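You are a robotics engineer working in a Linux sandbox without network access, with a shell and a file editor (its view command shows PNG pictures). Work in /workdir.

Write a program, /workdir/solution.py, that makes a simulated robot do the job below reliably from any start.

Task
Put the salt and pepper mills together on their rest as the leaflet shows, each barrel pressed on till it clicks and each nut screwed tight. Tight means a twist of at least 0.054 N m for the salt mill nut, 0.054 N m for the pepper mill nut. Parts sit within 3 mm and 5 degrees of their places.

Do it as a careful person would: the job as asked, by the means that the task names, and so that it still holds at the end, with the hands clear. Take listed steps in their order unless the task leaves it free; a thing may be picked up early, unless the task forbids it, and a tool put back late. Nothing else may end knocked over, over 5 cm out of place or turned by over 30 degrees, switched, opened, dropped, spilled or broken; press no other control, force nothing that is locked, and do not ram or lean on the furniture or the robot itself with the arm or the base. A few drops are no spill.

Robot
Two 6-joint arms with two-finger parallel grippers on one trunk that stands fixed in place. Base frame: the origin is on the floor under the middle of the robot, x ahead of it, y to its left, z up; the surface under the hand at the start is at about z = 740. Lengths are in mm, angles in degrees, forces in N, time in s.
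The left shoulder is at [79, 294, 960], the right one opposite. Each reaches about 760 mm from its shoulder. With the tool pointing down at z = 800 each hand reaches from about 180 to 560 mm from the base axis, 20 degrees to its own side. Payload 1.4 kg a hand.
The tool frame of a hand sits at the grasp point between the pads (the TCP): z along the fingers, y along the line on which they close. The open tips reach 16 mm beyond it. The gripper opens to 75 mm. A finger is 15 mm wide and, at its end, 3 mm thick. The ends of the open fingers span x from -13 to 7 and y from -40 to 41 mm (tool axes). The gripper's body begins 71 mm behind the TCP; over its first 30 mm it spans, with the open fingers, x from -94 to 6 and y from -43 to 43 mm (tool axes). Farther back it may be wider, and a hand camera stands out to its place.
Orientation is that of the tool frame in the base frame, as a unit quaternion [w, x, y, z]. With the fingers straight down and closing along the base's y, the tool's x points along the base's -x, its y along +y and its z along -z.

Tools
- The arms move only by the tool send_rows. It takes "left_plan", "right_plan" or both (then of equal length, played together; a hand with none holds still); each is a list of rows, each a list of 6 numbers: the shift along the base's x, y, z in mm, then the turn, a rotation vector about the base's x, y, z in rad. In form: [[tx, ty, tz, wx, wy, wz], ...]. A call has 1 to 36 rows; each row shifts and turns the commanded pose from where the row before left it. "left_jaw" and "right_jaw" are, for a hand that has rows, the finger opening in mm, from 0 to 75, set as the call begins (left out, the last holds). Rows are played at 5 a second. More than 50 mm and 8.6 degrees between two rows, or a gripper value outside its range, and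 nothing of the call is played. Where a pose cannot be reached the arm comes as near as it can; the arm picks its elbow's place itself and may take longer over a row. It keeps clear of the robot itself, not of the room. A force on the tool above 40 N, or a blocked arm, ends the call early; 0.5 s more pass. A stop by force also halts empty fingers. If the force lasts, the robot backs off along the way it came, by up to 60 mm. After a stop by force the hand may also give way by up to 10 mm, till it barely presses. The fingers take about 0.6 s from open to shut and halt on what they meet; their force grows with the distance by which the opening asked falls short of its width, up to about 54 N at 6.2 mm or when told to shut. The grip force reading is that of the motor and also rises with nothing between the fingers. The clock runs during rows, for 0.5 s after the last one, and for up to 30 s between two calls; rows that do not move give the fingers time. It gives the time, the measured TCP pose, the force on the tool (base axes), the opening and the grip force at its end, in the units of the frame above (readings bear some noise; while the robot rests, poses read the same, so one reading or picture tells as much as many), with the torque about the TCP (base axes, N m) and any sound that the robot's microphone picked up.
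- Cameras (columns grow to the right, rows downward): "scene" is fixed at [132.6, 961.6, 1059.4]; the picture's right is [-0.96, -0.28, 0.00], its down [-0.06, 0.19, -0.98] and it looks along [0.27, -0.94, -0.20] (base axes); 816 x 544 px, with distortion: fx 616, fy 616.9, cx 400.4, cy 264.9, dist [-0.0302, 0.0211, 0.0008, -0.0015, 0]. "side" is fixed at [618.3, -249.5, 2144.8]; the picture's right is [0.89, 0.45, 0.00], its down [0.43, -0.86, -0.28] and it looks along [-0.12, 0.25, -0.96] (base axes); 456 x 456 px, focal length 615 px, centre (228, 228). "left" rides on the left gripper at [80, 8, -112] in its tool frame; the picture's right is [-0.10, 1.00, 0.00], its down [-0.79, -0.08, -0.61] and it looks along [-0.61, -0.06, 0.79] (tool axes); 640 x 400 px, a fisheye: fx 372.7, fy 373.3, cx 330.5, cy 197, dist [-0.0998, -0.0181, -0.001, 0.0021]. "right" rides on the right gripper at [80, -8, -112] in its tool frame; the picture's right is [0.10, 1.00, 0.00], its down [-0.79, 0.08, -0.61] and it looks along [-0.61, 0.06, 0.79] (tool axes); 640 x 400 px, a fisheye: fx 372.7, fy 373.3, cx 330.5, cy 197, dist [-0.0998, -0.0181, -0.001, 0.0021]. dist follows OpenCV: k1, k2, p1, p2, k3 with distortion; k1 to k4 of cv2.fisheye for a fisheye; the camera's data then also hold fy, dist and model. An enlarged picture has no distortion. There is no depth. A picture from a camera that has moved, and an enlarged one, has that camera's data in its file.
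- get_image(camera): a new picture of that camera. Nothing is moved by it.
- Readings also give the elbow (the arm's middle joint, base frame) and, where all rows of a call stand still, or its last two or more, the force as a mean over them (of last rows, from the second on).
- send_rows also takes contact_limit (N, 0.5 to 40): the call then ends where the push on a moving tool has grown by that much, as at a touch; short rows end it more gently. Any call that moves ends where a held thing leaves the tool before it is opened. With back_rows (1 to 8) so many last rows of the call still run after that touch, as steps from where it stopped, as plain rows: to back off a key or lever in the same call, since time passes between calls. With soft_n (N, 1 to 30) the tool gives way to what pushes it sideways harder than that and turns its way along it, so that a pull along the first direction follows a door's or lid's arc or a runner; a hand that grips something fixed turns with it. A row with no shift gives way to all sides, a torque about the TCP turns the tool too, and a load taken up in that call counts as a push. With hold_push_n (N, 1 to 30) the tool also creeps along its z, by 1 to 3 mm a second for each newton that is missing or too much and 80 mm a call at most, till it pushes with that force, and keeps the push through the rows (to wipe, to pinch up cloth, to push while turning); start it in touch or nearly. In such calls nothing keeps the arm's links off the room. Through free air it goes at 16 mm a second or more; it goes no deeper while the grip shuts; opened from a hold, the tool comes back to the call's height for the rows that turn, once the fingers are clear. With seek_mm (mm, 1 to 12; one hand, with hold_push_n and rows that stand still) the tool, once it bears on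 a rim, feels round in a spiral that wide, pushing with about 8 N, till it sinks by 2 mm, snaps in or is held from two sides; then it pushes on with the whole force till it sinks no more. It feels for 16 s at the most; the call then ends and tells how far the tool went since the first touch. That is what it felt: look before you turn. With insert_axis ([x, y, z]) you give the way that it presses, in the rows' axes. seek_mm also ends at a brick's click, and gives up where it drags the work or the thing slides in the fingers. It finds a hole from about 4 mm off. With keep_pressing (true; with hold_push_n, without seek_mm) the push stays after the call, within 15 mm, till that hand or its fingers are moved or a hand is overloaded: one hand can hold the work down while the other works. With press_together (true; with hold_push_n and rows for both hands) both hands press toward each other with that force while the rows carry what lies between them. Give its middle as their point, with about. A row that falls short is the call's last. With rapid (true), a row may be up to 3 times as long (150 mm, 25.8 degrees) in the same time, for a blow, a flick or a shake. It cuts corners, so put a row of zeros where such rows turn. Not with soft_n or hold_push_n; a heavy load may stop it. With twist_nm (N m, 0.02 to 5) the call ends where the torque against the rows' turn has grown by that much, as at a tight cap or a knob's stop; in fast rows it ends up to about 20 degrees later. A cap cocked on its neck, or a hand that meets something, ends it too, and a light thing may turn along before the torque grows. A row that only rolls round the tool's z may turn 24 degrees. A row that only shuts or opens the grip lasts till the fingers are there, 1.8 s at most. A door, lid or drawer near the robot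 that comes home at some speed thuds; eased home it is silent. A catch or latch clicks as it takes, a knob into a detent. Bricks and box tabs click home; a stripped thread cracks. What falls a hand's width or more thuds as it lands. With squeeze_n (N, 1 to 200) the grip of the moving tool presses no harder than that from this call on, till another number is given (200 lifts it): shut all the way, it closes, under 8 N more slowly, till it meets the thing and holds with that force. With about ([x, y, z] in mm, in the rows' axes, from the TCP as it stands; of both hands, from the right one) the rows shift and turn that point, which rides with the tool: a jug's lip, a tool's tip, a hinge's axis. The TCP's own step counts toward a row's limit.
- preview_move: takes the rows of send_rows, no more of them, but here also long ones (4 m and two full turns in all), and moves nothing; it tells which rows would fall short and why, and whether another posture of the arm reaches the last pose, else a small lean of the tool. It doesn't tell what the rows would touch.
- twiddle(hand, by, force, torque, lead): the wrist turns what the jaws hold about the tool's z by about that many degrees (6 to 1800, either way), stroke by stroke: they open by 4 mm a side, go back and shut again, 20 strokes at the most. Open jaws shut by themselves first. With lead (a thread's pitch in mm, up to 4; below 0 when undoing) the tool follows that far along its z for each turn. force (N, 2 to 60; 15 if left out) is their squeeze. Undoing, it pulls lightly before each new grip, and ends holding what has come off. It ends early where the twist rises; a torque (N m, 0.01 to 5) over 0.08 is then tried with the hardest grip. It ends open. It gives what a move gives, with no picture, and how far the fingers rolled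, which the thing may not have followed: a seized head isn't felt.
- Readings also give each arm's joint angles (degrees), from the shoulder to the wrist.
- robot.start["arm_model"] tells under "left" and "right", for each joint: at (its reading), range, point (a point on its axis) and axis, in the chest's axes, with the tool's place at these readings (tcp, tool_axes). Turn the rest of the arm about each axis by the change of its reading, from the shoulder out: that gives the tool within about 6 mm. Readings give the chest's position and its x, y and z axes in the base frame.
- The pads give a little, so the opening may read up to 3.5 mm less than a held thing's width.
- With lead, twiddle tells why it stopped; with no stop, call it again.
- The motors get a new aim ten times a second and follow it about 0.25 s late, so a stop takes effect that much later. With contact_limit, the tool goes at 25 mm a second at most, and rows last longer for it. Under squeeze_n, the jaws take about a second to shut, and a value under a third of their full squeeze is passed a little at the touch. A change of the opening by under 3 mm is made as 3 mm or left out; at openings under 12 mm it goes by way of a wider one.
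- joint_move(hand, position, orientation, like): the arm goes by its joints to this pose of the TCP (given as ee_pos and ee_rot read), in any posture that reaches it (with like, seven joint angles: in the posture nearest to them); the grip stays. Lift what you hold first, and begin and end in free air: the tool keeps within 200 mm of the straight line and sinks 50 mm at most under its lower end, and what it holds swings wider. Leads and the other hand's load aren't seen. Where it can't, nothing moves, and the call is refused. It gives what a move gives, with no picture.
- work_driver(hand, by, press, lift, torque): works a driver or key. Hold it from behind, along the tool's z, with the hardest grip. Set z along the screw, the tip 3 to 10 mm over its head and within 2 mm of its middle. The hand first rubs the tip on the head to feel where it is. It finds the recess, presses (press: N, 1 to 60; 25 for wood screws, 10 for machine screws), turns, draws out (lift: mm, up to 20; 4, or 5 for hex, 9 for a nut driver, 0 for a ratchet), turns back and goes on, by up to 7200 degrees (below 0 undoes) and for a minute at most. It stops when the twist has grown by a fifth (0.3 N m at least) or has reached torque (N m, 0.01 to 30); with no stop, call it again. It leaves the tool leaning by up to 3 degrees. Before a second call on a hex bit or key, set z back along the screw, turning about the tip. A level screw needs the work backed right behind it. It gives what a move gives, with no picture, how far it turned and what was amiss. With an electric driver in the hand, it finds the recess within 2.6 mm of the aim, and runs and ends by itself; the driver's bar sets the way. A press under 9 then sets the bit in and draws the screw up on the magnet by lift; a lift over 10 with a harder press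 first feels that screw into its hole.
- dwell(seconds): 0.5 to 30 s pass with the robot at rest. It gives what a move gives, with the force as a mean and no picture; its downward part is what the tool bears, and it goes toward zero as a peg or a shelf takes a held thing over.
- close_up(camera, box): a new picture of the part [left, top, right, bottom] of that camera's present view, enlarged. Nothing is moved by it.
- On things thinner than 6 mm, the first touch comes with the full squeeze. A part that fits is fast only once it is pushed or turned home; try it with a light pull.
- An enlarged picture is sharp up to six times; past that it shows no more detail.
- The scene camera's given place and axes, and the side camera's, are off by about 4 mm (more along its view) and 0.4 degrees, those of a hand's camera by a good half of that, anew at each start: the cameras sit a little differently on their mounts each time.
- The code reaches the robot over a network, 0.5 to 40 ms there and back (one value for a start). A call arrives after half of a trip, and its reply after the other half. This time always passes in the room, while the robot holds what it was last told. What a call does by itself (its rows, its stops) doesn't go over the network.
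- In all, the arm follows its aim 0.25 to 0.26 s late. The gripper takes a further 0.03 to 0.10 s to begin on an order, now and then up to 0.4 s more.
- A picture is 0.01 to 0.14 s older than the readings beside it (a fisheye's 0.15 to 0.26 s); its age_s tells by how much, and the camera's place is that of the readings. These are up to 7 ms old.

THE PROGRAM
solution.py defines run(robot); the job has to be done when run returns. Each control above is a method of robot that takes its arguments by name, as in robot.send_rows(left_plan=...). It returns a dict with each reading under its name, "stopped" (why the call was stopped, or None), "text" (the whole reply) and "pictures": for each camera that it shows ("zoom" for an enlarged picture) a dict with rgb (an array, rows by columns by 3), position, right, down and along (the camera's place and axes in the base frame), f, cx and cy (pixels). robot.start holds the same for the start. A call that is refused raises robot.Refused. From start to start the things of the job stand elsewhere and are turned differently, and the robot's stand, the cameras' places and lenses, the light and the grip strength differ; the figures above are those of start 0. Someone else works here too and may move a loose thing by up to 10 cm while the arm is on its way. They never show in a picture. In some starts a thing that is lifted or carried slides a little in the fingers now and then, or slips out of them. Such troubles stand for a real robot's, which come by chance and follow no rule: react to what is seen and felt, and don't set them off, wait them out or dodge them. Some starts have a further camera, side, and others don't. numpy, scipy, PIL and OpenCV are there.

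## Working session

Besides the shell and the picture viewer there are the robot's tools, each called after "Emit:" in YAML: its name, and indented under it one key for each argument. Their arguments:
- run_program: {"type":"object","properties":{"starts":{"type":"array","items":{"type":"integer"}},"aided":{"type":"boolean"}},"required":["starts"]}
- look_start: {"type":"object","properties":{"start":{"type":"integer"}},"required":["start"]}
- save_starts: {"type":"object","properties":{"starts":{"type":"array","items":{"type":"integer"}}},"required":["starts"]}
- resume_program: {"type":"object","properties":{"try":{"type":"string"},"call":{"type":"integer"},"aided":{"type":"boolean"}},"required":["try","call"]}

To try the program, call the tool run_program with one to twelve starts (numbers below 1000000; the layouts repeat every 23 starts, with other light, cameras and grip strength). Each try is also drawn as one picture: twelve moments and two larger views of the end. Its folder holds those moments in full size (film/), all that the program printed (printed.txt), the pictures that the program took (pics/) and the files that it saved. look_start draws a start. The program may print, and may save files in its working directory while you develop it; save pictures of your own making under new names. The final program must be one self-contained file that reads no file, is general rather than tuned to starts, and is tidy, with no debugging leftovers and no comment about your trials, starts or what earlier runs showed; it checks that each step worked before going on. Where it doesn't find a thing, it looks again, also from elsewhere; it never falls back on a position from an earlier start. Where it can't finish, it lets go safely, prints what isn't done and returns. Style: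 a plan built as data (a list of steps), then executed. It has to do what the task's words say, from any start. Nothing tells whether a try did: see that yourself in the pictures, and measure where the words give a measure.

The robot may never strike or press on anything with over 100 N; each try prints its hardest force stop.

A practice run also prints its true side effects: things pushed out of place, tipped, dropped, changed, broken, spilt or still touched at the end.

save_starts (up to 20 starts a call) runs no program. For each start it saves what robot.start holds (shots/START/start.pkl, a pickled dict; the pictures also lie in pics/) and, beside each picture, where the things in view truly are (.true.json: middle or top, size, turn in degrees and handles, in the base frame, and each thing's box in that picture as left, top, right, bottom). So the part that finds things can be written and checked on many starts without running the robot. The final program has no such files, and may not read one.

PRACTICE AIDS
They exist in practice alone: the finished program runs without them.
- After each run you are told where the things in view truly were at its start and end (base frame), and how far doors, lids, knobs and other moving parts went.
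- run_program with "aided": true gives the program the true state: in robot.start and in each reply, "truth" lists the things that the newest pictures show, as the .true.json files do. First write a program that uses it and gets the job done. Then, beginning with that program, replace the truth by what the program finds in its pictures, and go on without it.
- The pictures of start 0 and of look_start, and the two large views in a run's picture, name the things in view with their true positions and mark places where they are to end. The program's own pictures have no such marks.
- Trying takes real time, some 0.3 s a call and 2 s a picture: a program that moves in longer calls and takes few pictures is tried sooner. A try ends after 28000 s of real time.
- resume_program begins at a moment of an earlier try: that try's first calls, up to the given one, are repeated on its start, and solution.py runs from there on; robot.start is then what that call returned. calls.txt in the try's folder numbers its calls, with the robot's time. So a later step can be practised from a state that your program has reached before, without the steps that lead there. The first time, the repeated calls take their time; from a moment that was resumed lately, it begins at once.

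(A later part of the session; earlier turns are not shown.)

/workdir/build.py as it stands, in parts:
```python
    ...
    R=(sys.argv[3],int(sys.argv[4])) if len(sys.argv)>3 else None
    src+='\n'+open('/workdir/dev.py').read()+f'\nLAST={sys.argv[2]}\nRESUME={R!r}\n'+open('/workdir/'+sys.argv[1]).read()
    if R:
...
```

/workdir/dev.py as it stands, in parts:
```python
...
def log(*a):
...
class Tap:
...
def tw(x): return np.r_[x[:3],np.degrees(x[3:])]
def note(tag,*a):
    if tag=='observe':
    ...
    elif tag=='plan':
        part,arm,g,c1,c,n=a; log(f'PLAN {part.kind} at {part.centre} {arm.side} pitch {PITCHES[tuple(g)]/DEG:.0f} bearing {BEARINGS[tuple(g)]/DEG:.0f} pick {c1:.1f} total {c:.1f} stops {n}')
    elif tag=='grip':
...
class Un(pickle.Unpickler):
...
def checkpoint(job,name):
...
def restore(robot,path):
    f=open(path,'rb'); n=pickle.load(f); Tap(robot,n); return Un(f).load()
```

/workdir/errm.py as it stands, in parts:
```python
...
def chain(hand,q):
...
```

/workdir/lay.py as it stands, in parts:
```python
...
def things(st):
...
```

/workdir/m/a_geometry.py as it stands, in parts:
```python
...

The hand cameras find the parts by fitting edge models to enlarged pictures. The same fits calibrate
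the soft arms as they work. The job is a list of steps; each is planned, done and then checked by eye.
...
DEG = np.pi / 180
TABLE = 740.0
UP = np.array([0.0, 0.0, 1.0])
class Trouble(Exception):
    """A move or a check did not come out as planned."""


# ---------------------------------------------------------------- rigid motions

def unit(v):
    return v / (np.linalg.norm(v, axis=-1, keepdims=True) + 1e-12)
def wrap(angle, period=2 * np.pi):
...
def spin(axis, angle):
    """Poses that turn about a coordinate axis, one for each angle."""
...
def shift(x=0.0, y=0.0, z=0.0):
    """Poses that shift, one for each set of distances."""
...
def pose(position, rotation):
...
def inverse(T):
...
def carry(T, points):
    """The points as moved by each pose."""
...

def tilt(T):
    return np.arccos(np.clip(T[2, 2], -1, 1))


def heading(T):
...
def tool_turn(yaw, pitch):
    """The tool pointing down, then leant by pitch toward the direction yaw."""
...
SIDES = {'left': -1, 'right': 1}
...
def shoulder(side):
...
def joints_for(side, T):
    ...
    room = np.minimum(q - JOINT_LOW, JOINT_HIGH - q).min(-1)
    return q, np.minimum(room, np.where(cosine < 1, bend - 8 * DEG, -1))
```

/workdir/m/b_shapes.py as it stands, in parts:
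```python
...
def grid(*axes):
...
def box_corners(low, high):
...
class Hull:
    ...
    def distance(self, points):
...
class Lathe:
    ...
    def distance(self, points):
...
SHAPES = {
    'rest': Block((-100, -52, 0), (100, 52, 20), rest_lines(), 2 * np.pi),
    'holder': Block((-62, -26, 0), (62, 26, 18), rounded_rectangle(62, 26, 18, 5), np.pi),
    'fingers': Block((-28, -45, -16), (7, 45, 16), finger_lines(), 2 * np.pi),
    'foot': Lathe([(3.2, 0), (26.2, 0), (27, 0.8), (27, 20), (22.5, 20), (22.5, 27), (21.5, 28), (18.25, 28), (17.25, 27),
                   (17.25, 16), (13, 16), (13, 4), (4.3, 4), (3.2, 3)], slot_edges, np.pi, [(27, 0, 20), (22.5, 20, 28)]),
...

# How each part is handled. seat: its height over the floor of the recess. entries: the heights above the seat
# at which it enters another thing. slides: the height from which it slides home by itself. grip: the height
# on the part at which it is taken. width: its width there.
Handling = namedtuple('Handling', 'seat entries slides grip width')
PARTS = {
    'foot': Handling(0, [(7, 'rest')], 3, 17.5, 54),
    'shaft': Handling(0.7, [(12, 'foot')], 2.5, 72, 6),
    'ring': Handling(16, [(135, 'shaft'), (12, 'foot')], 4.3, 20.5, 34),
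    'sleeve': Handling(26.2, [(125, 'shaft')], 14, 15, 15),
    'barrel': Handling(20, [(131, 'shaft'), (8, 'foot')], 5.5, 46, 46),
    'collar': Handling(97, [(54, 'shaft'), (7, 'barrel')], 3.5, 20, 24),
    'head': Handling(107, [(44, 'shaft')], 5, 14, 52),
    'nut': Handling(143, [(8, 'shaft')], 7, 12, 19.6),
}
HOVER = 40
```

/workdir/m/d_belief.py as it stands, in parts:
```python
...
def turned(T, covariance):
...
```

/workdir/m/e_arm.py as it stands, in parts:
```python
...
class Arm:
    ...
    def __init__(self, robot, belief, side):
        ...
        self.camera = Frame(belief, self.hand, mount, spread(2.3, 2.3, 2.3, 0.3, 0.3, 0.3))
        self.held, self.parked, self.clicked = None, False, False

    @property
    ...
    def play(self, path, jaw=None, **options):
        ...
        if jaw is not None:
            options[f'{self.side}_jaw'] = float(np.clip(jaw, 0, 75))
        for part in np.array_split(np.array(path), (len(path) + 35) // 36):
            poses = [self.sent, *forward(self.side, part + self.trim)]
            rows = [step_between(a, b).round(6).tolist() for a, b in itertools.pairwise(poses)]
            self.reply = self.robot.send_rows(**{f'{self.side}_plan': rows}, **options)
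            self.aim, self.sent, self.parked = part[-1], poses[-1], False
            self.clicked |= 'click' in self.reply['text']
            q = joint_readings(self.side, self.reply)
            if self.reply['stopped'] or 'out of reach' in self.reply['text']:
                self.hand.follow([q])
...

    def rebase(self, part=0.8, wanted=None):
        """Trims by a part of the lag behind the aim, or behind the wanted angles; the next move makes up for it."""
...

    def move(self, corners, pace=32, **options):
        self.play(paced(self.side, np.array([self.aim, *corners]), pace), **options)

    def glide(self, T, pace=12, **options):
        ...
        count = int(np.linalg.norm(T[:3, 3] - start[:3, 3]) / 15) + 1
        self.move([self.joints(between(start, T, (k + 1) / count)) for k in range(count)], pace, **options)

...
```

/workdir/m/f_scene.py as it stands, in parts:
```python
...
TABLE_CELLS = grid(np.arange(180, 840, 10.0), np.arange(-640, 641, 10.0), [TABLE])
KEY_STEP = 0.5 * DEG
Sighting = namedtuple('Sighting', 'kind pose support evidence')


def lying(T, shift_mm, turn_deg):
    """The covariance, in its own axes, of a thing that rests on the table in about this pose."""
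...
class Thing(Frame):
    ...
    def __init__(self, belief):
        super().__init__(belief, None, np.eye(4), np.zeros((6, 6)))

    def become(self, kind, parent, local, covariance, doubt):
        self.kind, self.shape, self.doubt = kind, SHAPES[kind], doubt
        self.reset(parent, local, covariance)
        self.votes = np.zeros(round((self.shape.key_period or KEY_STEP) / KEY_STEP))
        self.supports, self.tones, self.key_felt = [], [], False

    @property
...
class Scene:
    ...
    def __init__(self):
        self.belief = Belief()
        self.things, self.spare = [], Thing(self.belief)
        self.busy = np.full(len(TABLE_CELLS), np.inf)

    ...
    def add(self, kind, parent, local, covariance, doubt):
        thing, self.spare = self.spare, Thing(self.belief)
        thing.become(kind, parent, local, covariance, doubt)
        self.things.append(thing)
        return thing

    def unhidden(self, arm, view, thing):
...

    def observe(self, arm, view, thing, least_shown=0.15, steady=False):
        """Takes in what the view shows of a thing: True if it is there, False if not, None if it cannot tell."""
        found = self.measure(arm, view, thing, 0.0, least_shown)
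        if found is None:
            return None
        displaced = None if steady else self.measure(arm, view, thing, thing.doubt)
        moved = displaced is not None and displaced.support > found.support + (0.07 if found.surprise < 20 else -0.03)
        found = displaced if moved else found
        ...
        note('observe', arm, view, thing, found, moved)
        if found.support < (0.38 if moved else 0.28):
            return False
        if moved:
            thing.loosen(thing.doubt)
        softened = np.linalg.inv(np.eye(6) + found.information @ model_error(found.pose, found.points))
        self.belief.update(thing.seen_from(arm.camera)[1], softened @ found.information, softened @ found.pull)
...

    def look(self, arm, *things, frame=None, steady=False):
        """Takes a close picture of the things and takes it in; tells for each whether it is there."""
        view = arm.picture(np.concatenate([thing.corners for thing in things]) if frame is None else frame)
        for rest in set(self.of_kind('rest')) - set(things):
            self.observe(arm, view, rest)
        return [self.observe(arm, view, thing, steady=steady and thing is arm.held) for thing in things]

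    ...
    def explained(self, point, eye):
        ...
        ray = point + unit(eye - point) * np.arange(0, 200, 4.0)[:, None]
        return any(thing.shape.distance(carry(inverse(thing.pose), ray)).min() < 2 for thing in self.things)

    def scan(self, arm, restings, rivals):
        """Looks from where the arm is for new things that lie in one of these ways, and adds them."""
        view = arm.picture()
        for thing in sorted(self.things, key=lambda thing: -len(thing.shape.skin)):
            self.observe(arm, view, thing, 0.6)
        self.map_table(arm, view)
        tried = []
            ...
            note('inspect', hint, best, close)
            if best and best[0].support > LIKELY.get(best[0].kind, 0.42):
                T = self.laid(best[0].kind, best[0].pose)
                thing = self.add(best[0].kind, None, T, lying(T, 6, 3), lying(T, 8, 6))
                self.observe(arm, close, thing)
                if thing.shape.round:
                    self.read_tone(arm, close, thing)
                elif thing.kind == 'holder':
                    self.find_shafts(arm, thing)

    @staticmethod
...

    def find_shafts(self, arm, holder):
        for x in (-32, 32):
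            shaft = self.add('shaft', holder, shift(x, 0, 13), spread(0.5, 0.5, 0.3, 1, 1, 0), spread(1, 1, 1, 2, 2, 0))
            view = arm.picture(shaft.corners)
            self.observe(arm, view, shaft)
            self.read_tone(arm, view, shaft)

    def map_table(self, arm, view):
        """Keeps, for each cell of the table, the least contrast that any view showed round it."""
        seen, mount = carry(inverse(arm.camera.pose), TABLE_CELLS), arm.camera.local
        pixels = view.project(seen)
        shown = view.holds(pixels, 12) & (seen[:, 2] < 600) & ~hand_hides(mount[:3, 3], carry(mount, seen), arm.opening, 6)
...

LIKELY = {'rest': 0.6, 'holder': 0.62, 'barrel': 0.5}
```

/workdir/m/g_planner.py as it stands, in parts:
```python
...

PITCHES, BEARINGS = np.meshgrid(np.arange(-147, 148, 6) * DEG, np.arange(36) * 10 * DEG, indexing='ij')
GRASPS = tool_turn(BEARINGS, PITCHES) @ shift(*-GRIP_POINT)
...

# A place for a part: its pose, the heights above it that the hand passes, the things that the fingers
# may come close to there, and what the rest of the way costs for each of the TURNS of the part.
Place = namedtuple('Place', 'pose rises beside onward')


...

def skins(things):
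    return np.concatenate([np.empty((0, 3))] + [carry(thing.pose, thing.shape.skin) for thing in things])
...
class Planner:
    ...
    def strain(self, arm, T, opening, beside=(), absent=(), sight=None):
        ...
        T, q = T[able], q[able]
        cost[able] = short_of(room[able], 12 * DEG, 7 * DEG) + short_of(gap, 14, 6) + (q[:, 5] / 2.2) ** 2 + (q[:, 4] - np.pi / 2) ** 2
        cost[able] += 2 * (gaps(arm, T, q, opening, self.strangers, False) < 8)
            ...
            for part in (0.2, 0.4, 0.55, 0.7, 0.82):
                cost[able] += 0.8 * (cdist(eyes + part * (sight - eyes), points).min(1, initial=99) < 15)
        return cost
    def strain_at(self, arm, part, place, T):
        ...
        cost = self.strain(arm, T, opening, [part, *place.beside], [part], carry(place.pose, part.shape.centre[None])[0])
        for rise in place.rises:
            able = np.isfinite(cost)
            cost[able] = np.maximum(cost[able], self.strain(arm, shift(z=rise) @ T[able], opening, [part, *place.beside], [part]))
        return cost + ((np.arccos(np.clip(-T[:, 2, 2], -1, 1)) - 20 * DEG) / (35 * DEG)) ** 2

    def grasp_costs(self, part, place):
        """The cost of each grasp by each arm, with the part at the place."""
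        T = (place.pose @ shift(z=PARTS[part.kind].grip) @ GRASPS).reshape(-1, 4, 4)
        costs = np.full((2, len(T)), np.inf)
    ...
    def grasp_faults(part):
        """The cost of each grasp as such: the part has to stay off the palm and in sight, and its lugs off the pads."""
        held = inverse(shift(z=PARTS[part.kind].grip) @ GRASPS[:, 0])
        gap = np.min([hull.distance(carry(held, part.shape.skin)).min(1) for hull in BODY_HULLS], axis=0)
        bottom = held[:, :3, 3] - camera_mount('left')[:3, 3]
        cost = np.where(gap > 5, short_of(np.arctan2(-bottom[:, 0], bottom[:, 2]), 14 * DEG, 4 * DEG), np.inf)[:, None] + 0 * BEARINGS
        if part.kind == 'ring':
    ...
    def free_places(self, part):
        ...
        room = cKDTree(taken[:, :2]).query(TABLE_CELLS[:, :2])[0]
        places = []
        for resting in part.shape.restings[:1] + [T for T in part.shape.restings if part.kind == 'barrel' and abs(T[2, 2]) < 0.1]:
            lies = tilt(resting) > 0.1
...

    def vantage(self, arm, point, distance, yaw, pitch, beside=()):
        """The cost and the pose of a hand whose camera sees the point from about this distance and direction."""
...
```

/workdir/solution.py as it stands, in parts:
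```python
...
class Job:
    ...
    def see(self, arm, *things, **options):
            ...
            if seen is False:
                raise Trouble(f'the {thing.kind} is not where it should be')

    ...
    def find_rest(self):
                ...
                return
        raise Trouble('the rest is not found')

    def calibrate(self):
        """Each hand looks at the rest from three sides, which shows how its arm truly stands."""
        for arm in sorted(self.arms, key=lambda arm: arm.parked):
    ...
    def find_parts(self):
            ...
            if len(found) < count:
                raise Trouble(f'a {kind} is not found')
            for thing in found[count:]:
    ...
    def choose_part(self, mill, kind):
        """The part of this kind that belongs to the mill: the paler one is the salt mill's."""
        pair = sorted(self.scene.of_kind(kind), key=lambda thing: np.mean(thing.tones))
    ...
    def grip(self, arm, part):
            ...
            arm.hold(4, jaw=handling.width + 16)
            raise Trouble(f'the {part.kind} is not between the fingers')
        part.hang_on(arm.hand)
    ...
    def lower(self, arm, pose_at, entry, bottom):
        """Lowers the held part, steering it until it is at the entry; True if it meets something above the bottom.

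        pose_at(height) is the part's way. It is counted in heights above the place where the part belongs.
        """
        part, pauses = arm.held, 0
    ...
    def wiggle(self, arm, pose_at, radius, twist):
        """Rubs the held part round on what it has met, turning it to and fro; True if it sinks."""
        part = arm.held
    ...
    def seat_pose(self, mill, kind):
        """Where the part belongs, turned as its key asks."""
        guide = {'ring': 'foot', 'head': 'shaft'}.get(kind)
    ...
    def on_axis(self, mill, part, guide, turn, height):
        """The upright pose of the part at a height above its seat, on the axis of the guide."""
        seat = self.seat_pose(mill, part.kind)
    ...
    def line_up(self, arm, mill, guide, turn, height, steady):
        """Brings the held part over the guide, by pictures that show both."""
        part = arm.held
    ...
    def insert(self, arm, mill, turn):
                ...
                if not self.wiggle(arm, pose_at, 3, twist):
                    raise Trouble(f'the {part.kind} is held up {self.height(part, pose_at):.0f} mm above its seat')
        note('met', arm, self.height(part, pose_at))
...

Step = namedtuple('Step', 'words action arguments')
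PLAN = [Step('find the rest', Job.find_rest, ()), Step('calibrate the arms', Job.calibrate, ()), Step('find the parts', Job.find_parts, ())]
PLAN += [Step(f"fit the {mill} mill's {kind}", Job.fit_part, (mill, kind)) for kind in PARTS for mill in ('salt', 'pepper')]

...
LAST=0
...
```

View /workdir/pics/m.png

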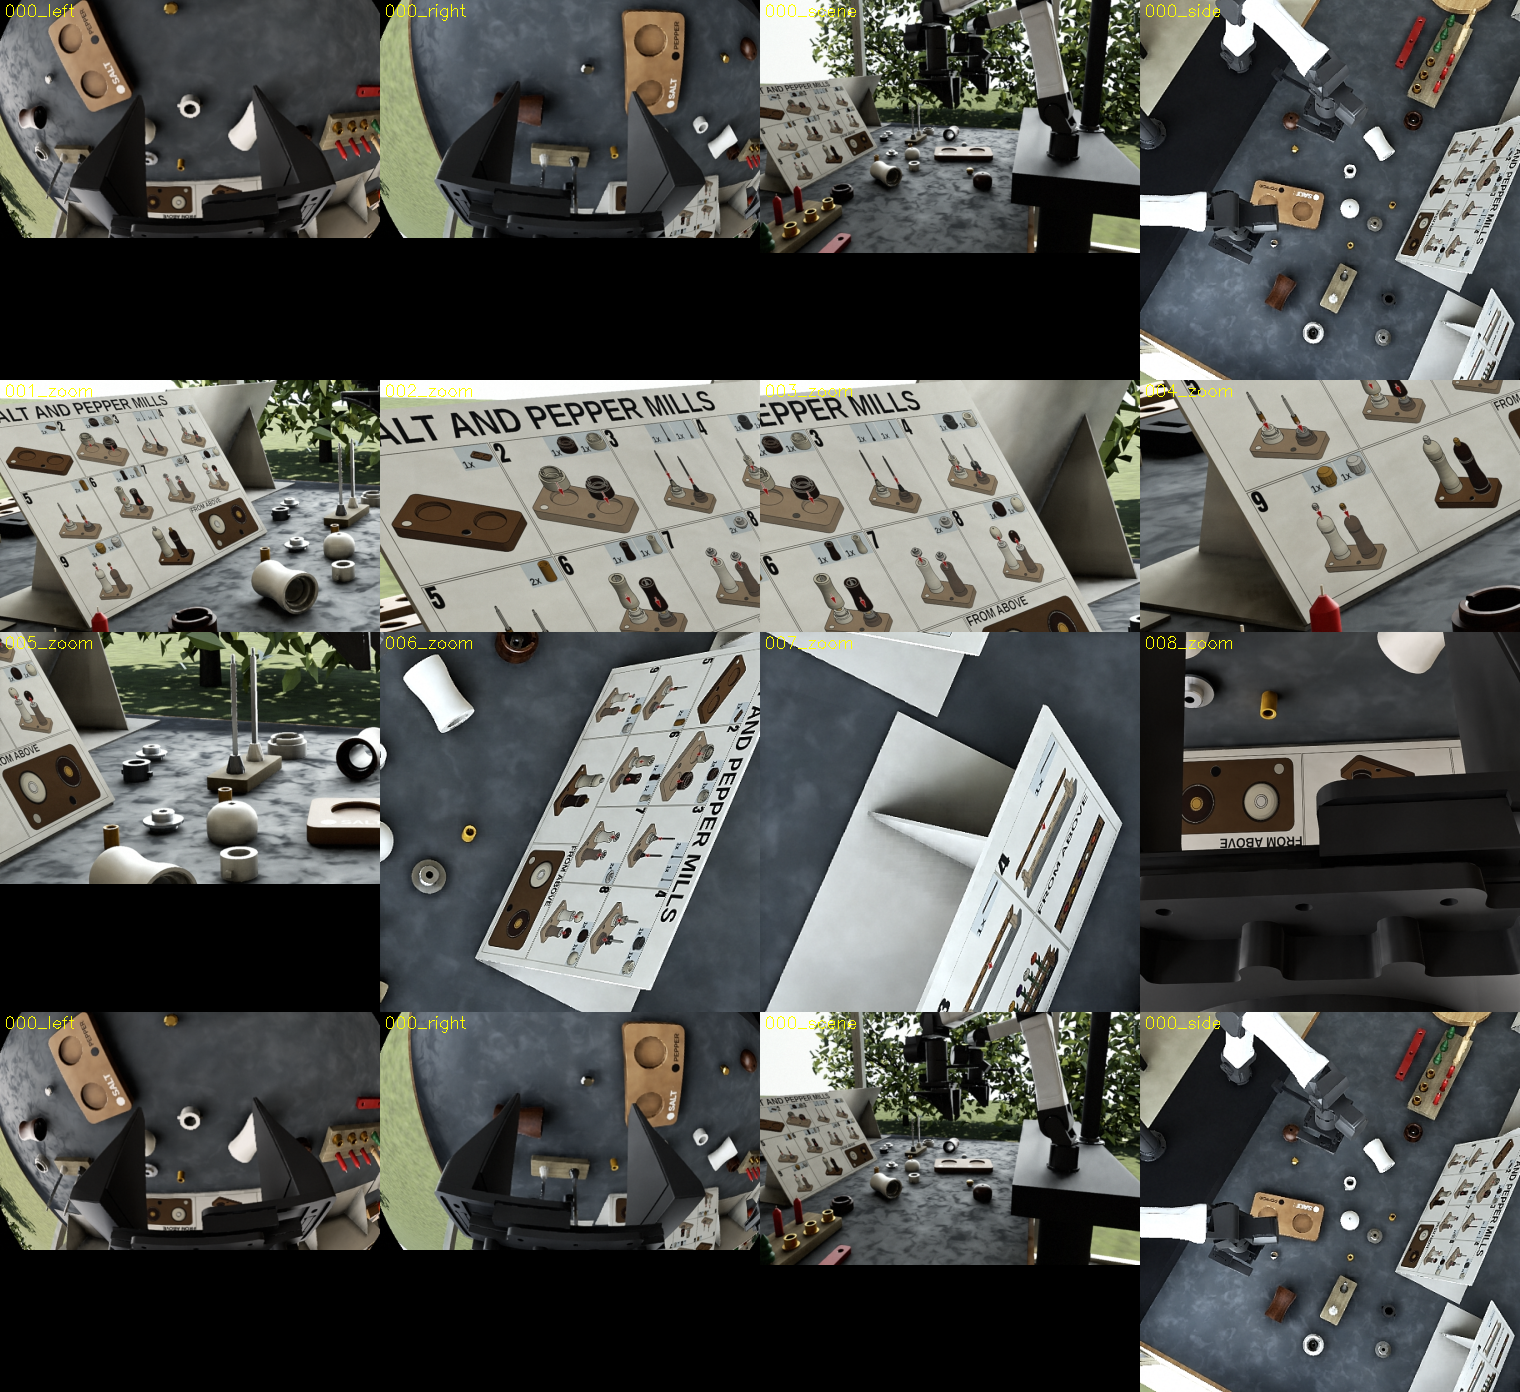

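```bash
cd /workdir; cp -r m m_018; python3 - <<'E'
import re
def sub(f,a,b,n=1):
    s=open(f).read(); assert s.count(a)>=1,(f,a); assert n==0 or s.count(a)==n,(f,a,s.count(a)); open(f,'w').write(s.replace(a,b))
sub('m/a_geometry.py','bend - 8 * DEG','bend - 16 * DEG')
sub('m/a_geometry.py','''def tilt(T):
    return np.arccos(np.clip(T[2, 2], -1, 1))
''','''def swung(centre, angle):
    """The motions that turn things about the upright line through the centre, one for each angle."""
    return shift(*centre) @ spin(2, angle) @ shift(*-centre)


def tilt(T):
    return np.arccos(np.clip(T[2, 2], -1, 1))
''')
s=open('m/b_shapes.py').read()
s=s[:s.index('# How each part is handled')]+'''# How each part is handled. seat: its height over the floor of the recess. entries: the heights above the seat
# at which it enters another thing. slides: the height at which it may be let go. grips: the heights on the part
# at which it is taken from its top and from its bottom. width: its width there.
Handling = namedtuple('Handling', 'seat entries slides grips width')
PARTS = {
    'foot': Handling(0, [(7, 'rest')], 3, (17.5, 6), 54),
    'shaft': Handling(0.7, [(12, 'foot')], 2.5, (72, 72), 6),
    'ring': Handling(16, [(135, 'shaft'), (12, 'foot')], 4.3, (20.5, 2), 34),
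    'sleeve': Handling(27.5, [(124, 'shaft')], 13, (15, 7), 15),
    'barrel': Handling(20, [(131, 'shaft'), (8, 'foot')], 5.5, (46, 46), 46),
    'collar': Handling(97, [(54, 'shaft'), (7, 'barrel')], 3.5, (20, -1.5), 28),
    'head': Handling(107, [(44, 'shaft')], 5, (14, 12), 52),
    'nut': Handling(143, [(8, 'shaft')], 9.5, (12, 8), 19.6),
}
HOVER = 40
'''
open('m/b_shapes.py','w').write(s)

f='m/e_arm.py'
sub(f,'''        self.held, self.parked, self.clicked = None, False, False
''','''        self.held, self.jaw, self.parked, self.clicked = None, 75.0, False, False
''')
sub(f,'''            options[f'{self.side}_jaw'] = float(np.clip(jaw, 0, 75))
''','''            self.jaw = options[f'{self.side}_jaw'] = float(np.clip(jaw, 0, 75))
''')
sub(f,'''            self.reply = self.robot.send_rows(**{f'{self.side}_plan': rows}, **options)
''','''            try:
                self.reply = self.robot.send_rows(**{f'{self.side}_plan': rows}, **options)
            except self.robot.Refused as refusal:
                raise Trouble(f'a move of the {self.side} arm was refused: {refusal}') from refusal
''')
sub(f,'''    def rebase(''','''    def relax(self):
        """Takes all push off the hand where it is."""
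        self.move([self.hand.q], 20, still=0)

    def has(self, part):
        """Whether the fingers are as far apart as they are round this part."""
        width = PARTS[part.kind].width
        return max(width - 8, 2.5) < self.opening < width + 3

    def rebase(''')
sub(f,'''    def move(self, corners, pace=32, **options):
        self.play(paced(self.side, np.array([self.aim, *corners]), pace), **options)
''','''    def move(self, corners, pace=32, still=2, **options):
        """Goes through the corners. Pictures are a little late, so the last rows stand still."""
        self.play([*paced(self.side, np.array([self.aim, *corners]), pace), *[corners[-1]] * still], **options)
''')
sub(f,'''for k in range(count)], pace, **options)''','''for k in range(count)], pace, 1, **options)''')

f='m/f_scene.py'
sub(f,'''    def become(self, kind, parent, local, covariance, doubt):
        self.kind, self.shape, self.doubt = kind, SHAPES[kind], doubt
        self.reset(parent, local, covariance)
        self.votes = np.zeros(round((self.shape.key_period or KEY_STEP) / KEY_STEP))
        self.supports, self.tones, self.key_felt = [], [], False
''','''    def become(self, kind, parent, local, covariance, doubt):
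        self.kind, self.shape, self.doubt = kind, SHAPES[kind], doubt
        self.reset(parent, local, covariance)
        self.votes = np.zeros(round((self.shape.key_period or KEY_STEP) / KEY_STEP))
        self.supports, self.key_felt = [], False
''')
sub(f,'''        super().__init__(belief, None, np.eye(4), np.zeros((6, 6)))
''','''        super().__init__(belief, None, np.eye(4), np.zeros((6, 6)))
        self.tones = []
''')
sub(f,'''        self.things, self.spare = [], Thing(self.belief)
''','''        self.things, self.lost, self.decoys, self.spare = [], [], [], Thing(self.belief)
''')
sub(f,'''        thing, self.spare = self.spare, Thing(self.belief)
        thing.become(kind, parent, local, covariance, doubt)
        self.things.append(thing)
        return thing
''','''        """A thing of this kind has been found: one that was lost, or else a new one."""
        thing = next((thing for thing in self.lost if thing.kind == kind), None) or Thing(self.belief)
        if thing in self.lost:
            self.lost.remove(thing)
        thing.become(kind, parent, local, covariance, doubt)
        self.things.append(thing)
        return thing

    def lose(self, thing):
        """The thing is no longer where it was last seen."""
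        thing.hang_on(None)
        self.things.remove(thing)
        self.lost.append(thing)
''')
sub(f,'''    def observe(self, arm, view, thing, least_shown=0.15, steady=False):
        """Takes in what the view shows of a thing: True if it is there, False if not, None if it cannot tell."""
        found = self.measure(arm, view, thing, 0.0, least_shown)
        if found is None:
            return None
        displaced = None if steady else self.measure(arm, view, thing, thing.doubt)
''','''    def observe(self, arm, view, thing, least_shown=0.15, doubt=1):
        """Takes in what the view shows of a thing: True if it is there, False if not, None if it cannot tell.

        doubt scales how far from its believed pose the thing is also looked for.
        """
        found = self.measure(arm, view, thing, 0.0, least_shown)
        if found is None:
            return None
        displaced = self.measure(arm, view, thing, doubt ** 2 * thing.doubt) if doubt else None
''')
sub(f,'''        if found.support < (0.38 if moved else 0.28):
            return False
        if moved:
            thing.loosen(thing.doubt)
''','''        if found.support < (0.33 + 0.05 * doubt if moved else 0.28):
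            return False
        if moved:
            thing.loosen(doubt ** 2 * thing.doubt)
''')
sub(f,'''    def look(self, arm, *things, frame=None, steady=False):''','''    def look(self, arm, *things, frame=None, doubt=1):''')
sub(f,'''steady=steady and thing is arm.held) for''','''doubt=doubt) for''')
sub(f,'''.min() < 2 for thing in self.things)''','''.min() < 2 for thing in self.things + self.decoys)''')
sub(f,'''    def scan(self, arm, restings, rivals):
        """Looks from where the arm is for new things that lie in one of these ways, and adds them."""
        view = arm.picture()
        for thing in sorted(self.things, key=lambda thing: -len(thing.shape.skin)):
            self.observe(arm, view, thing, 0.6)
''','''    def scan(self, arm, restings, least=0.0):
        """Looks from where the arm is for things that lie in one of these ways, and adds those that fit at least so well."""
        view, kinds = arm.picture(), {kind for kind, _ in restings}
        rivals = restings + [usual for usual in USUAL_RESTINGS if usual[0] not in kinds and 'rest' not in kinds]
        for thing in sorted(self.things, key=lambda thing: -len(thing.shape.skin)):
            self.observe(arm, view, thing, 0.6)
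''')
sub(f,'''            if best and best[0].support > LIKELY.get(best[0].kind, 0.42):
                T = self.laid(best[0].kind, best[0].pose)
                thing = self.add(best[0].kind, None, T, lying(T, 6, 3), lying(T, 8, 6))
                self.observe(arm, close, thing)
                if thing.shape.round:
                    self.read_tone(arm, close, thing)
                elif thing.kind == 'holder':
                    self.find_shafts(arm, thing)
''','''            if best and best[0].kind in kinds and best[0].support > max(least, LIKELY.get(best[0].kind, 0.42)):
                T = self.laid(best[0].kind, best[0].pose)
                thing = self.add(best[0].kind, None, T, lying(T, 6, 3), lying(T, 8, 6))
                self.observe(arm, close, thing)
                if thing.shape.round and not thing.tones:
                    self.read_tone(arm, close, thing)
                elif thing.kind == 'holder':
                    self.find_shafts(arm, thing)
                if least:
                    return
''')
sub(f,'''    def find_shafts(self, arm, holder):
        for x in (-32, 32):
            shaft = self.add('shaft', holder, shift(x, 0, 13), spread(0.5, 0.5, 0.3, 1, 1, 0), spread(1, 1, 1, 2, 2, 0))
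            view = arm.picture(shaft.corners)
            self.observe(arm, view, shaft)
            self.read_tone(arm, view, shaft)
''','''    def find_shafts(self, arm, holder):
        """Looks into both sockets of the holder."""
        self.things = [thing for thing in self.things if thing.parent is not holder]
        for x in (-32, 32):
            shaft = self.add('shaft', holder, shift(x, 0, 13), spread(0.5, 0.5, 0.3, 1, 1, 0), spread(1, 1, 1, 2, 2, 0))
            view = arm.picture(shaft.corners)
            self.observe(arm, view, shaft)
            self.read_tone(arm, view, shaft)
        for shaft in sorted(self.of_kind('shaft'), key=lambda shaft: np.inf if shaft.parent is not holder else sum(shaft.supports))[:-2]:
            self.things.remove(shaft)
''')
sub(f,'''

LIKELY = {'rest': 0.6, 'holder': 0.62, 'barrel': 0.5}
''','')
sub(f,'''KEY_STEP = 0.5 * DEG
''','''KEY_STEP = 0.5 * DEG
COUNTS = {'holder': 1, **{kind: 2 for kind in PARTS}}
USUAL_RESTINGS = [(kind, SHAPES[kind].restings[kind == 'barrel']) for kind in COUNTS if kind != 'shaft']
LIKELY = {'rest': 0.6, 'holder': 0.62, 'barrel': 0.5}
''')
sub(f,'''        for rest in set(self.of_kind('rest')) - set(things):
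            self.observe(arm, view, rest)
''','''        for rest in set(self.of_kind('rest')) - set(things):
            self.observe(arm, view, rest, doubt=min(doubt, 1))
''')

f='m/g_planner.py'
sub(f,'np.arange(-147, 148, 6)','np.arange(-150, 151, 6)')
sub(f,'''# A place for a part: its pose, the heights above it that the hand passes, the things that the fingers
# may come close to there, and what the rest of the way costs for each of the TURNS of the part.
Place = namedtuple('Place', 'pose rises beside onward')
''','''FINGERTIP = np.array([0.0, 0, 15])

# A place for a part: its pose, the motions that the hand also makes there, the things that the fingers
# may come close to, and what the rest of the way costs for each of the TURNS of the part.
Place = namedtuple('Place', 'pose motions beside onward')


def grasps(kind):
    """The poses of a hand that holds the part, in the part's axes."""
    return shift(z=np.where(np.abs(PITCHES) < 91 * DEG, *PARTS[kind].grips)) @ GRASPS
''')
sub(f,'short_of(gap, 14, 6)','short_of(gap, 16, 4.5)')
sub(f,'cost[able] += 0.8 * (cdist','cost[able] += 1.4 * (cdist')
sub(f,'''        for rise in place.rises:
            able = np.isfinite(cost)
            cost[able] = np.maximum(cost[able], self.strain(arm, shift(z=rise) @ T[able], opening, [part, *place.beside], [part]))
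''','''        for motion in place.motions:
            able = np.isfinite(cost)
            cost[able] = np.maximum(cost[able], self.strain(arm, motion @ T[able], opening, [part, *place.beside], [part]))
''')
sub(f,'''(place.pose @ shift(z=PARTS[part.kind].grip) @ GRASPS).reshape''','''(place.pose @ grasps(part.kind)).reshape''')
sub(f,'''inverse(shift(z=PARTS[part.kind].grip) @ GRASPS[:, 0])''','''inverse(grasps(part.kind)[:, 0])''')
sub(f,'''        bottom = held[:, :3, 3] - camera_mount('left')[:3, 3]
''','''        between_pads = carry(held, part.shape.skin) - [0, PARTS[part.kind].width / 2 + 3, 0]
        gap[np.min([hull.distance(between_pads).min(1) for hull in FINGER_HULLS], axis=0) < 0] = 0
        bottom = held[:, :3, 3] - camera_mount('left')[:3, 3]
''') if False else None
s=open(f).read()
a=s.index('        places = []\n        for resting'); b=s.index('    def vantage')
s=s[:a]+'''        upright, places = part.kind != 'shaft', []
        lying_down = part.kind in ('shaft', 'barrel') or tilt(part.pose) > 100 * DEG
        for resting in part.shape.restings[:upright] + [T for T in part.shape.restings if lying_down and abs(T[2, 2]) < 0.1]:
            wide = np.hypot(*carry(resting, part.shape.skin)[:, :2].T).max()
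            for wish in ((330, 0), (450, 0), (560, 0), (330, 200), (330, -200), (470, 230), (470, -230)):
                merit = np.where(room > wide + 14, 1.5 * np.minimum(room, 80) - np.linalg.norm(TABLE_CELLS[:, :2] - wish, axis=1), -np.inf)
                for bearing in np.array([-45, 0, 45] if tilt(resting) > 0.1 else [0]) * DEG:
                    if np.isfinite(merit.max()):
                        T = shift(*TABLE_CELLS[merit.argmax()]) @ spin(2, bearing) @ resting
                        places.append(Place(T, [shift(z=HOVER)], [], None))
        return places

    def turned_costs(self, part, place):
        """The cost of each grasp by each arm, for each of the TURNS of the part at the place."""
        costs = self.grasp_costs(part, place).astype(np.float32)
        return np.stack([np.roll(costs, -k, axis=-1) for k in range(len(TURNS))])

    def detours(self, part, goal):
        """The stops where the part may be taken anew, and for each grasp what the way on from it then costs."""
        faults, stops = self.grasp_faults(part), self.free_places(part)
        onward, tables = cheapest(self.turned_costs(part, goal), goal), [self.turned_costs(part, stop) for stop in stops]
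        for _ in range(3):
            stops = [stop._replace(onward=(costs + faults + onward).min((1, 2, 3)) + DETOUR) for stop, costs in zip(stops, tables)]
            onward = np.min([onward] + [cheapest(costs, stop) for stop, costs in zip(stops, tables)], axis=0)
        return stops, onward

    def plan(self, part, origin, goal):
        """The arm and the grasp for the next leg of the part's way to the goal."""
        first = self.grasp_costs(part, origin) + self.grasp_faults(part)
        total = first + cheapest(self.turned_costs(part, goal), goal)
        if total.min() > DETOUR + 5:
            total = first + self.detours(part, goal)[1]
        if not np.isfinite(total.min()):
            raise Trouble(f'no way is found to bring the {part.kind} to its place')
        which, *grasp = np.unravel_index(total.argmin(), total.shape)
        note('plan', part, self.arms[which], grasp, first[which][tuple(grasp)], total.min())
        return self.arms[which], grasps(part.kind)[tuple(grasp)]

    def best_turn(self, arm, place):
        """The least cost of going on by way of the place with the part as it sits in the hand, and its pose there."""
        part = arm.held
        poses = place.pose @ TURNS @ spin(2, -part.key)
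        costs, able = place.onward.astype(float), np.isfinite(place.onward)
        if able.any():
            costs[able] += self.strain_at(arm, part, place, poses[able] @ inverse(part.local))
        return costs.min(), place, poses[costs.argmin()]

    def choose_place(self, arm, goal):
        """Where the held part goes next, to the goal or to a stop, and its pose there."""
        options = [self.best_turn(arm, goal)]
        if options[0][0] > DETOUR + 5:
            options += [self.best_turn(arm, stop) for stop in self.detours(arm.held, goal)[0]]
        cost, place, T = min(options, key=lambda option: option[0])
        note('place', cost, place is goal, T[:3, 3])
        if not np.isfinite(cost):
            raise Trouble(f'the {arm.held.kind} cannot be brought anywhere as it is held')
        return place, T

    def presser(self, rim, opening, beside):
        """The arm and its pose that best put both fingertips on a level rim with this centre."""
        yaws, pitches = grid(BEARINGS[0], np.arange(0, 55, 6) * DEG).T
        T = shift(*rim) @ tool_turn(yaws, pitches) @ shift(*-FINGERTIP)
        costs = np.array([np.maximum(*(self.strain(arm, shift(z=rise) @ T, opening, beside, sight=rim) for rise in (0, 60)))
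                          + ((pitches - 12 * DEG) / (25 * DEG)) ** 2 for arm in self.arms])
        if not np.isfinite(costs.min()):
            raise Trouble('no hand reaches the top of the barrel')
        which, best = np.unravel_index(costs.argmin(), costs.shape)
        return self.arms[which], T[best]

    def stroke(self, nut, beside):
        """The arm, its pose on the nut and the angle of the longest easy stroke that turns the nut clockwise from there."""
        T = shift(*nut.pose[:3, 3])
        costs = self.grasp_costs(nut, Place(T, [shift(z=25)], beside, None))
        worst = np.maximum.accumulate([np.roll(costs, k, axis=-1) for k in range(24)])
        merit = np.arange(24)[:, None, None, None] - 2 * worst
        steps, which, *grasp = np.unravel_index(merit[4:].argmax(), merit[4:].shape)
        if not np.isfinite(merit[4:].max()):
            raise Trouble('no hand can turn the nut')
        note('stroke', self.arms[which].side, PITCHES[tuple(grasp)] / DEG, BEARINGS[tuple(grasp)] / DEG, 10 * (steps + 4), merit[4:].max())
        return self.arms[which], T @ grasps('nut')[tuple(grasp)], (steps + 4) * 10 * DEG

'''+s[b:]
s=s.replace('''def skins(things):''','''def cheapest(turned_costs, place):
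    return (turned_costs + place.onward[:, None, None, None]).min(0)


def skins(things):''')
open(f,'w').write(s)
E
cat > m/h_job.py <<'E'
from g_planner import *


# ---------------------------------------------------------------- the work

SURVEY = [(x, y, pitch) for y, order in ((120, 1), (370, -1))
          for x, pitch in ((280, -10), (390, 2), (470, 15), (500, 28))[::order]]
LOOK_ABOVE = 22
TOUCH = 4.2
RIM_OPENING = 38
ATTEMPTS = 10


def down(force):
    return np.array([0, 0, -force, 0, 0, 0.0])


class Mill:
    def __init__(self, name, x):
        self.name, self.recess = name, shift(x, 9.5, 13)
        self.parts, self.latched = {}, False


class Job:
    def __init__(self, robot):
        self.scene = Scene()
        self.arms = [Arm(robot, self.scene.belief, side) for side in ('right', 'left')]
        self.planner = Planner(self.scene, self.arms)
        self.mills = {'salt': Mill('salt', -50), 'pepper': Mill('pepper', 50)}

    @property
    def rest(self):
        return self.scene.of_kind('rest')[0]

    # -- getting about

    def travel(self, arm, T, jaw=None):
        for other in self.arms:
            if other is not arm and not other.parked and not other.held:
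                self.park(other)
        self.go(arm, T, jaw)

    def go(self, arm, T, jaw=None):
        arm.move(self.planner.route(arm, T, max(arm.opening, jaw or 0)), jaw=jaw)
        arm.rebase(0.5)

    def park(self, arm):
        self.go(arm, shift(250, -370 * SIDES[arm.side], 990) @ tool_turn(0, 0))
        arm.parked = True

    # -- finding the things

    def sees(self, arm, thing):
        """Looks at a thing, and farther round if it is not just where it is believed to be."""
        if self.scene.look(arm, thing) != [False]:
            return True
        around = np.concatenate([thing.corners + 25 * step for step in np.r_[np.eye(3), -np.eye(3)]])
        return self.scene.look(arm, thing, frame=around, doubt=3) == [True]

    def see(self, arm, thing):
        """Looks at a thing that has to be there. If it is gone, it or what it stands in is lost."""
        if self.sees(arm, thing):
            return
        if thing is not arm.held:
            carried_off = isinstance(thing.parent, Thing) and thing.parent.kind == 'holder' and not self.sees(arm, thing.parent)
            self.lose(thing.parent if carried_off else thing)
        raise Trouble(f'the {thing.kind} is not where it should be')

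    def lose(self, thing):
        self.unseat(thing)
        self.scene.lose(thing)

    def survey_poses(self):
        return [(arm, shift(x, -y * SIDES[arm.side], 970) @ tool_turn(0, pitch * DEG)) for arm in self.arms for x, y, pitch in SURVEY]

    def view_of(self, point, distance, aside=0.0):
        """The arm and its pose that see the point best, from this far aside of straight on."""
        options = []
        for arm in self.arms:
            bearing = np.arctan2(*(point - shoulder(arm.side))[1::-1])
            cost, T = self.planner.vantage(arm, point, distance, bearing + aside, 15 * DEG)
            options.append((cost + arm.parked, arm, T))
        return min(options, key=lambda option: option[0])[1:]

    def views_round(self, place):
        """Views of the table that begin with the place and then spread from it."""
        place = np.r_[place[:2], TABLE]
        spots = grid([300, 480, 660], np.arange(-440, 441, 220), [TABLE])
        yield self.view_of(place, 340)
        yield self.view_of(place, 340, 50 * DEG * np.sign(place[1]))
        for aside in (0, -45 * DEG):
            for spot in sorted(spots, key=lambda spot: np.linalg.norm(spot - place)):
                yield self.view_of(spot, 360, aside * np.sign(spot[1] + 1))

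    def seek(self, thing):
        """Finds a lost thing again: in the mill over which it was lost, or else on the table."""
        last = thing.centre
        for mill in self.mills.values():
            if thing.kind in PARTS and thing.kind not in mill.parts and self.on_mill(mill, last):
                self.scene.add(thing.kind, None, thing.pose, thing.doubt, thing.doubt)
                self.seat(mill, thing)
                arm, T = self.view_of(thing.centre, 200)
                self.travel(arm, T, 75)
                if self.sees(arm, thing) and max(thing.supports, default=0) > 0.5:
                    return
                self.lose(thing)
        restings = [(thing.kind, resting) for resting in thing.shape.restings]
        for count, (arm, T) in enumerate(self.views_round(last)):
            self.travel(arm, T, 75)
            self.scene.scan(arm, restings, 0.55 if count < 17 else 0.42)
            if thing not in self.scene.lost:
                return
        raise Hopeless(f'the {thing.kind} cannot be found again')

    def find_rest(self):
        for arm in self.arms:
            self.go(arm, shift(300, -300 * SIDES[arm.side], 980) @ tool_turn(0, 0), 75)
            self.scene.see_fingers(arm)
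        near_first = sorted(self.survey_poses(), key=lambda view: (abs(view[1][1, 3]), abs(view[1][0, 3] - 380) // 60))
        for arm, T in itertools.chain(near_first, self.views_round(np.array([450, 0]))):
            self.travel(arm, T)
            self.scene.scan(arm, [('rest', np.eye(4))], 0.6)
            if self.scene.of_kind('rest'):
                return True
        raise Hopeless('the rest is not found')

    def calibrate(self):
        """Each hand looks at the rest from three sides, which shows how its arm truly stands."""
        for arm in sorted(self.arms, key=lambda arm: arm.parked):
            bearing = np.arctan2(*(self.rest.centre - shoulder(arm.side))[1::-1])
            for yaw, pitch in ((-35, 20), (0, 0), (35, 20)):
                self.travel(arm, self.planner.vantage(arm, self.rest.centre, 330, bearing + yaw * DEG, pitch * DEG)[1])
                self.see(arm, self.rest)
            self.scene.see_fingers(arm)
        return True

    def missing(self):
        """The kinds of which too few are known beyond doubt."""
        return [kind for kind, count in COUNTS.items()
                if sum(max(thing.supports, default=0) > (kind != 'shaft') * 0.55 for thing in self.scene.of_kind(kind)) < count]

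    def find_parts(self):
        for arm, T in sorted(self.survey_poses(), key=lambda view: view[0].parked):
            self.travel(arm, T)
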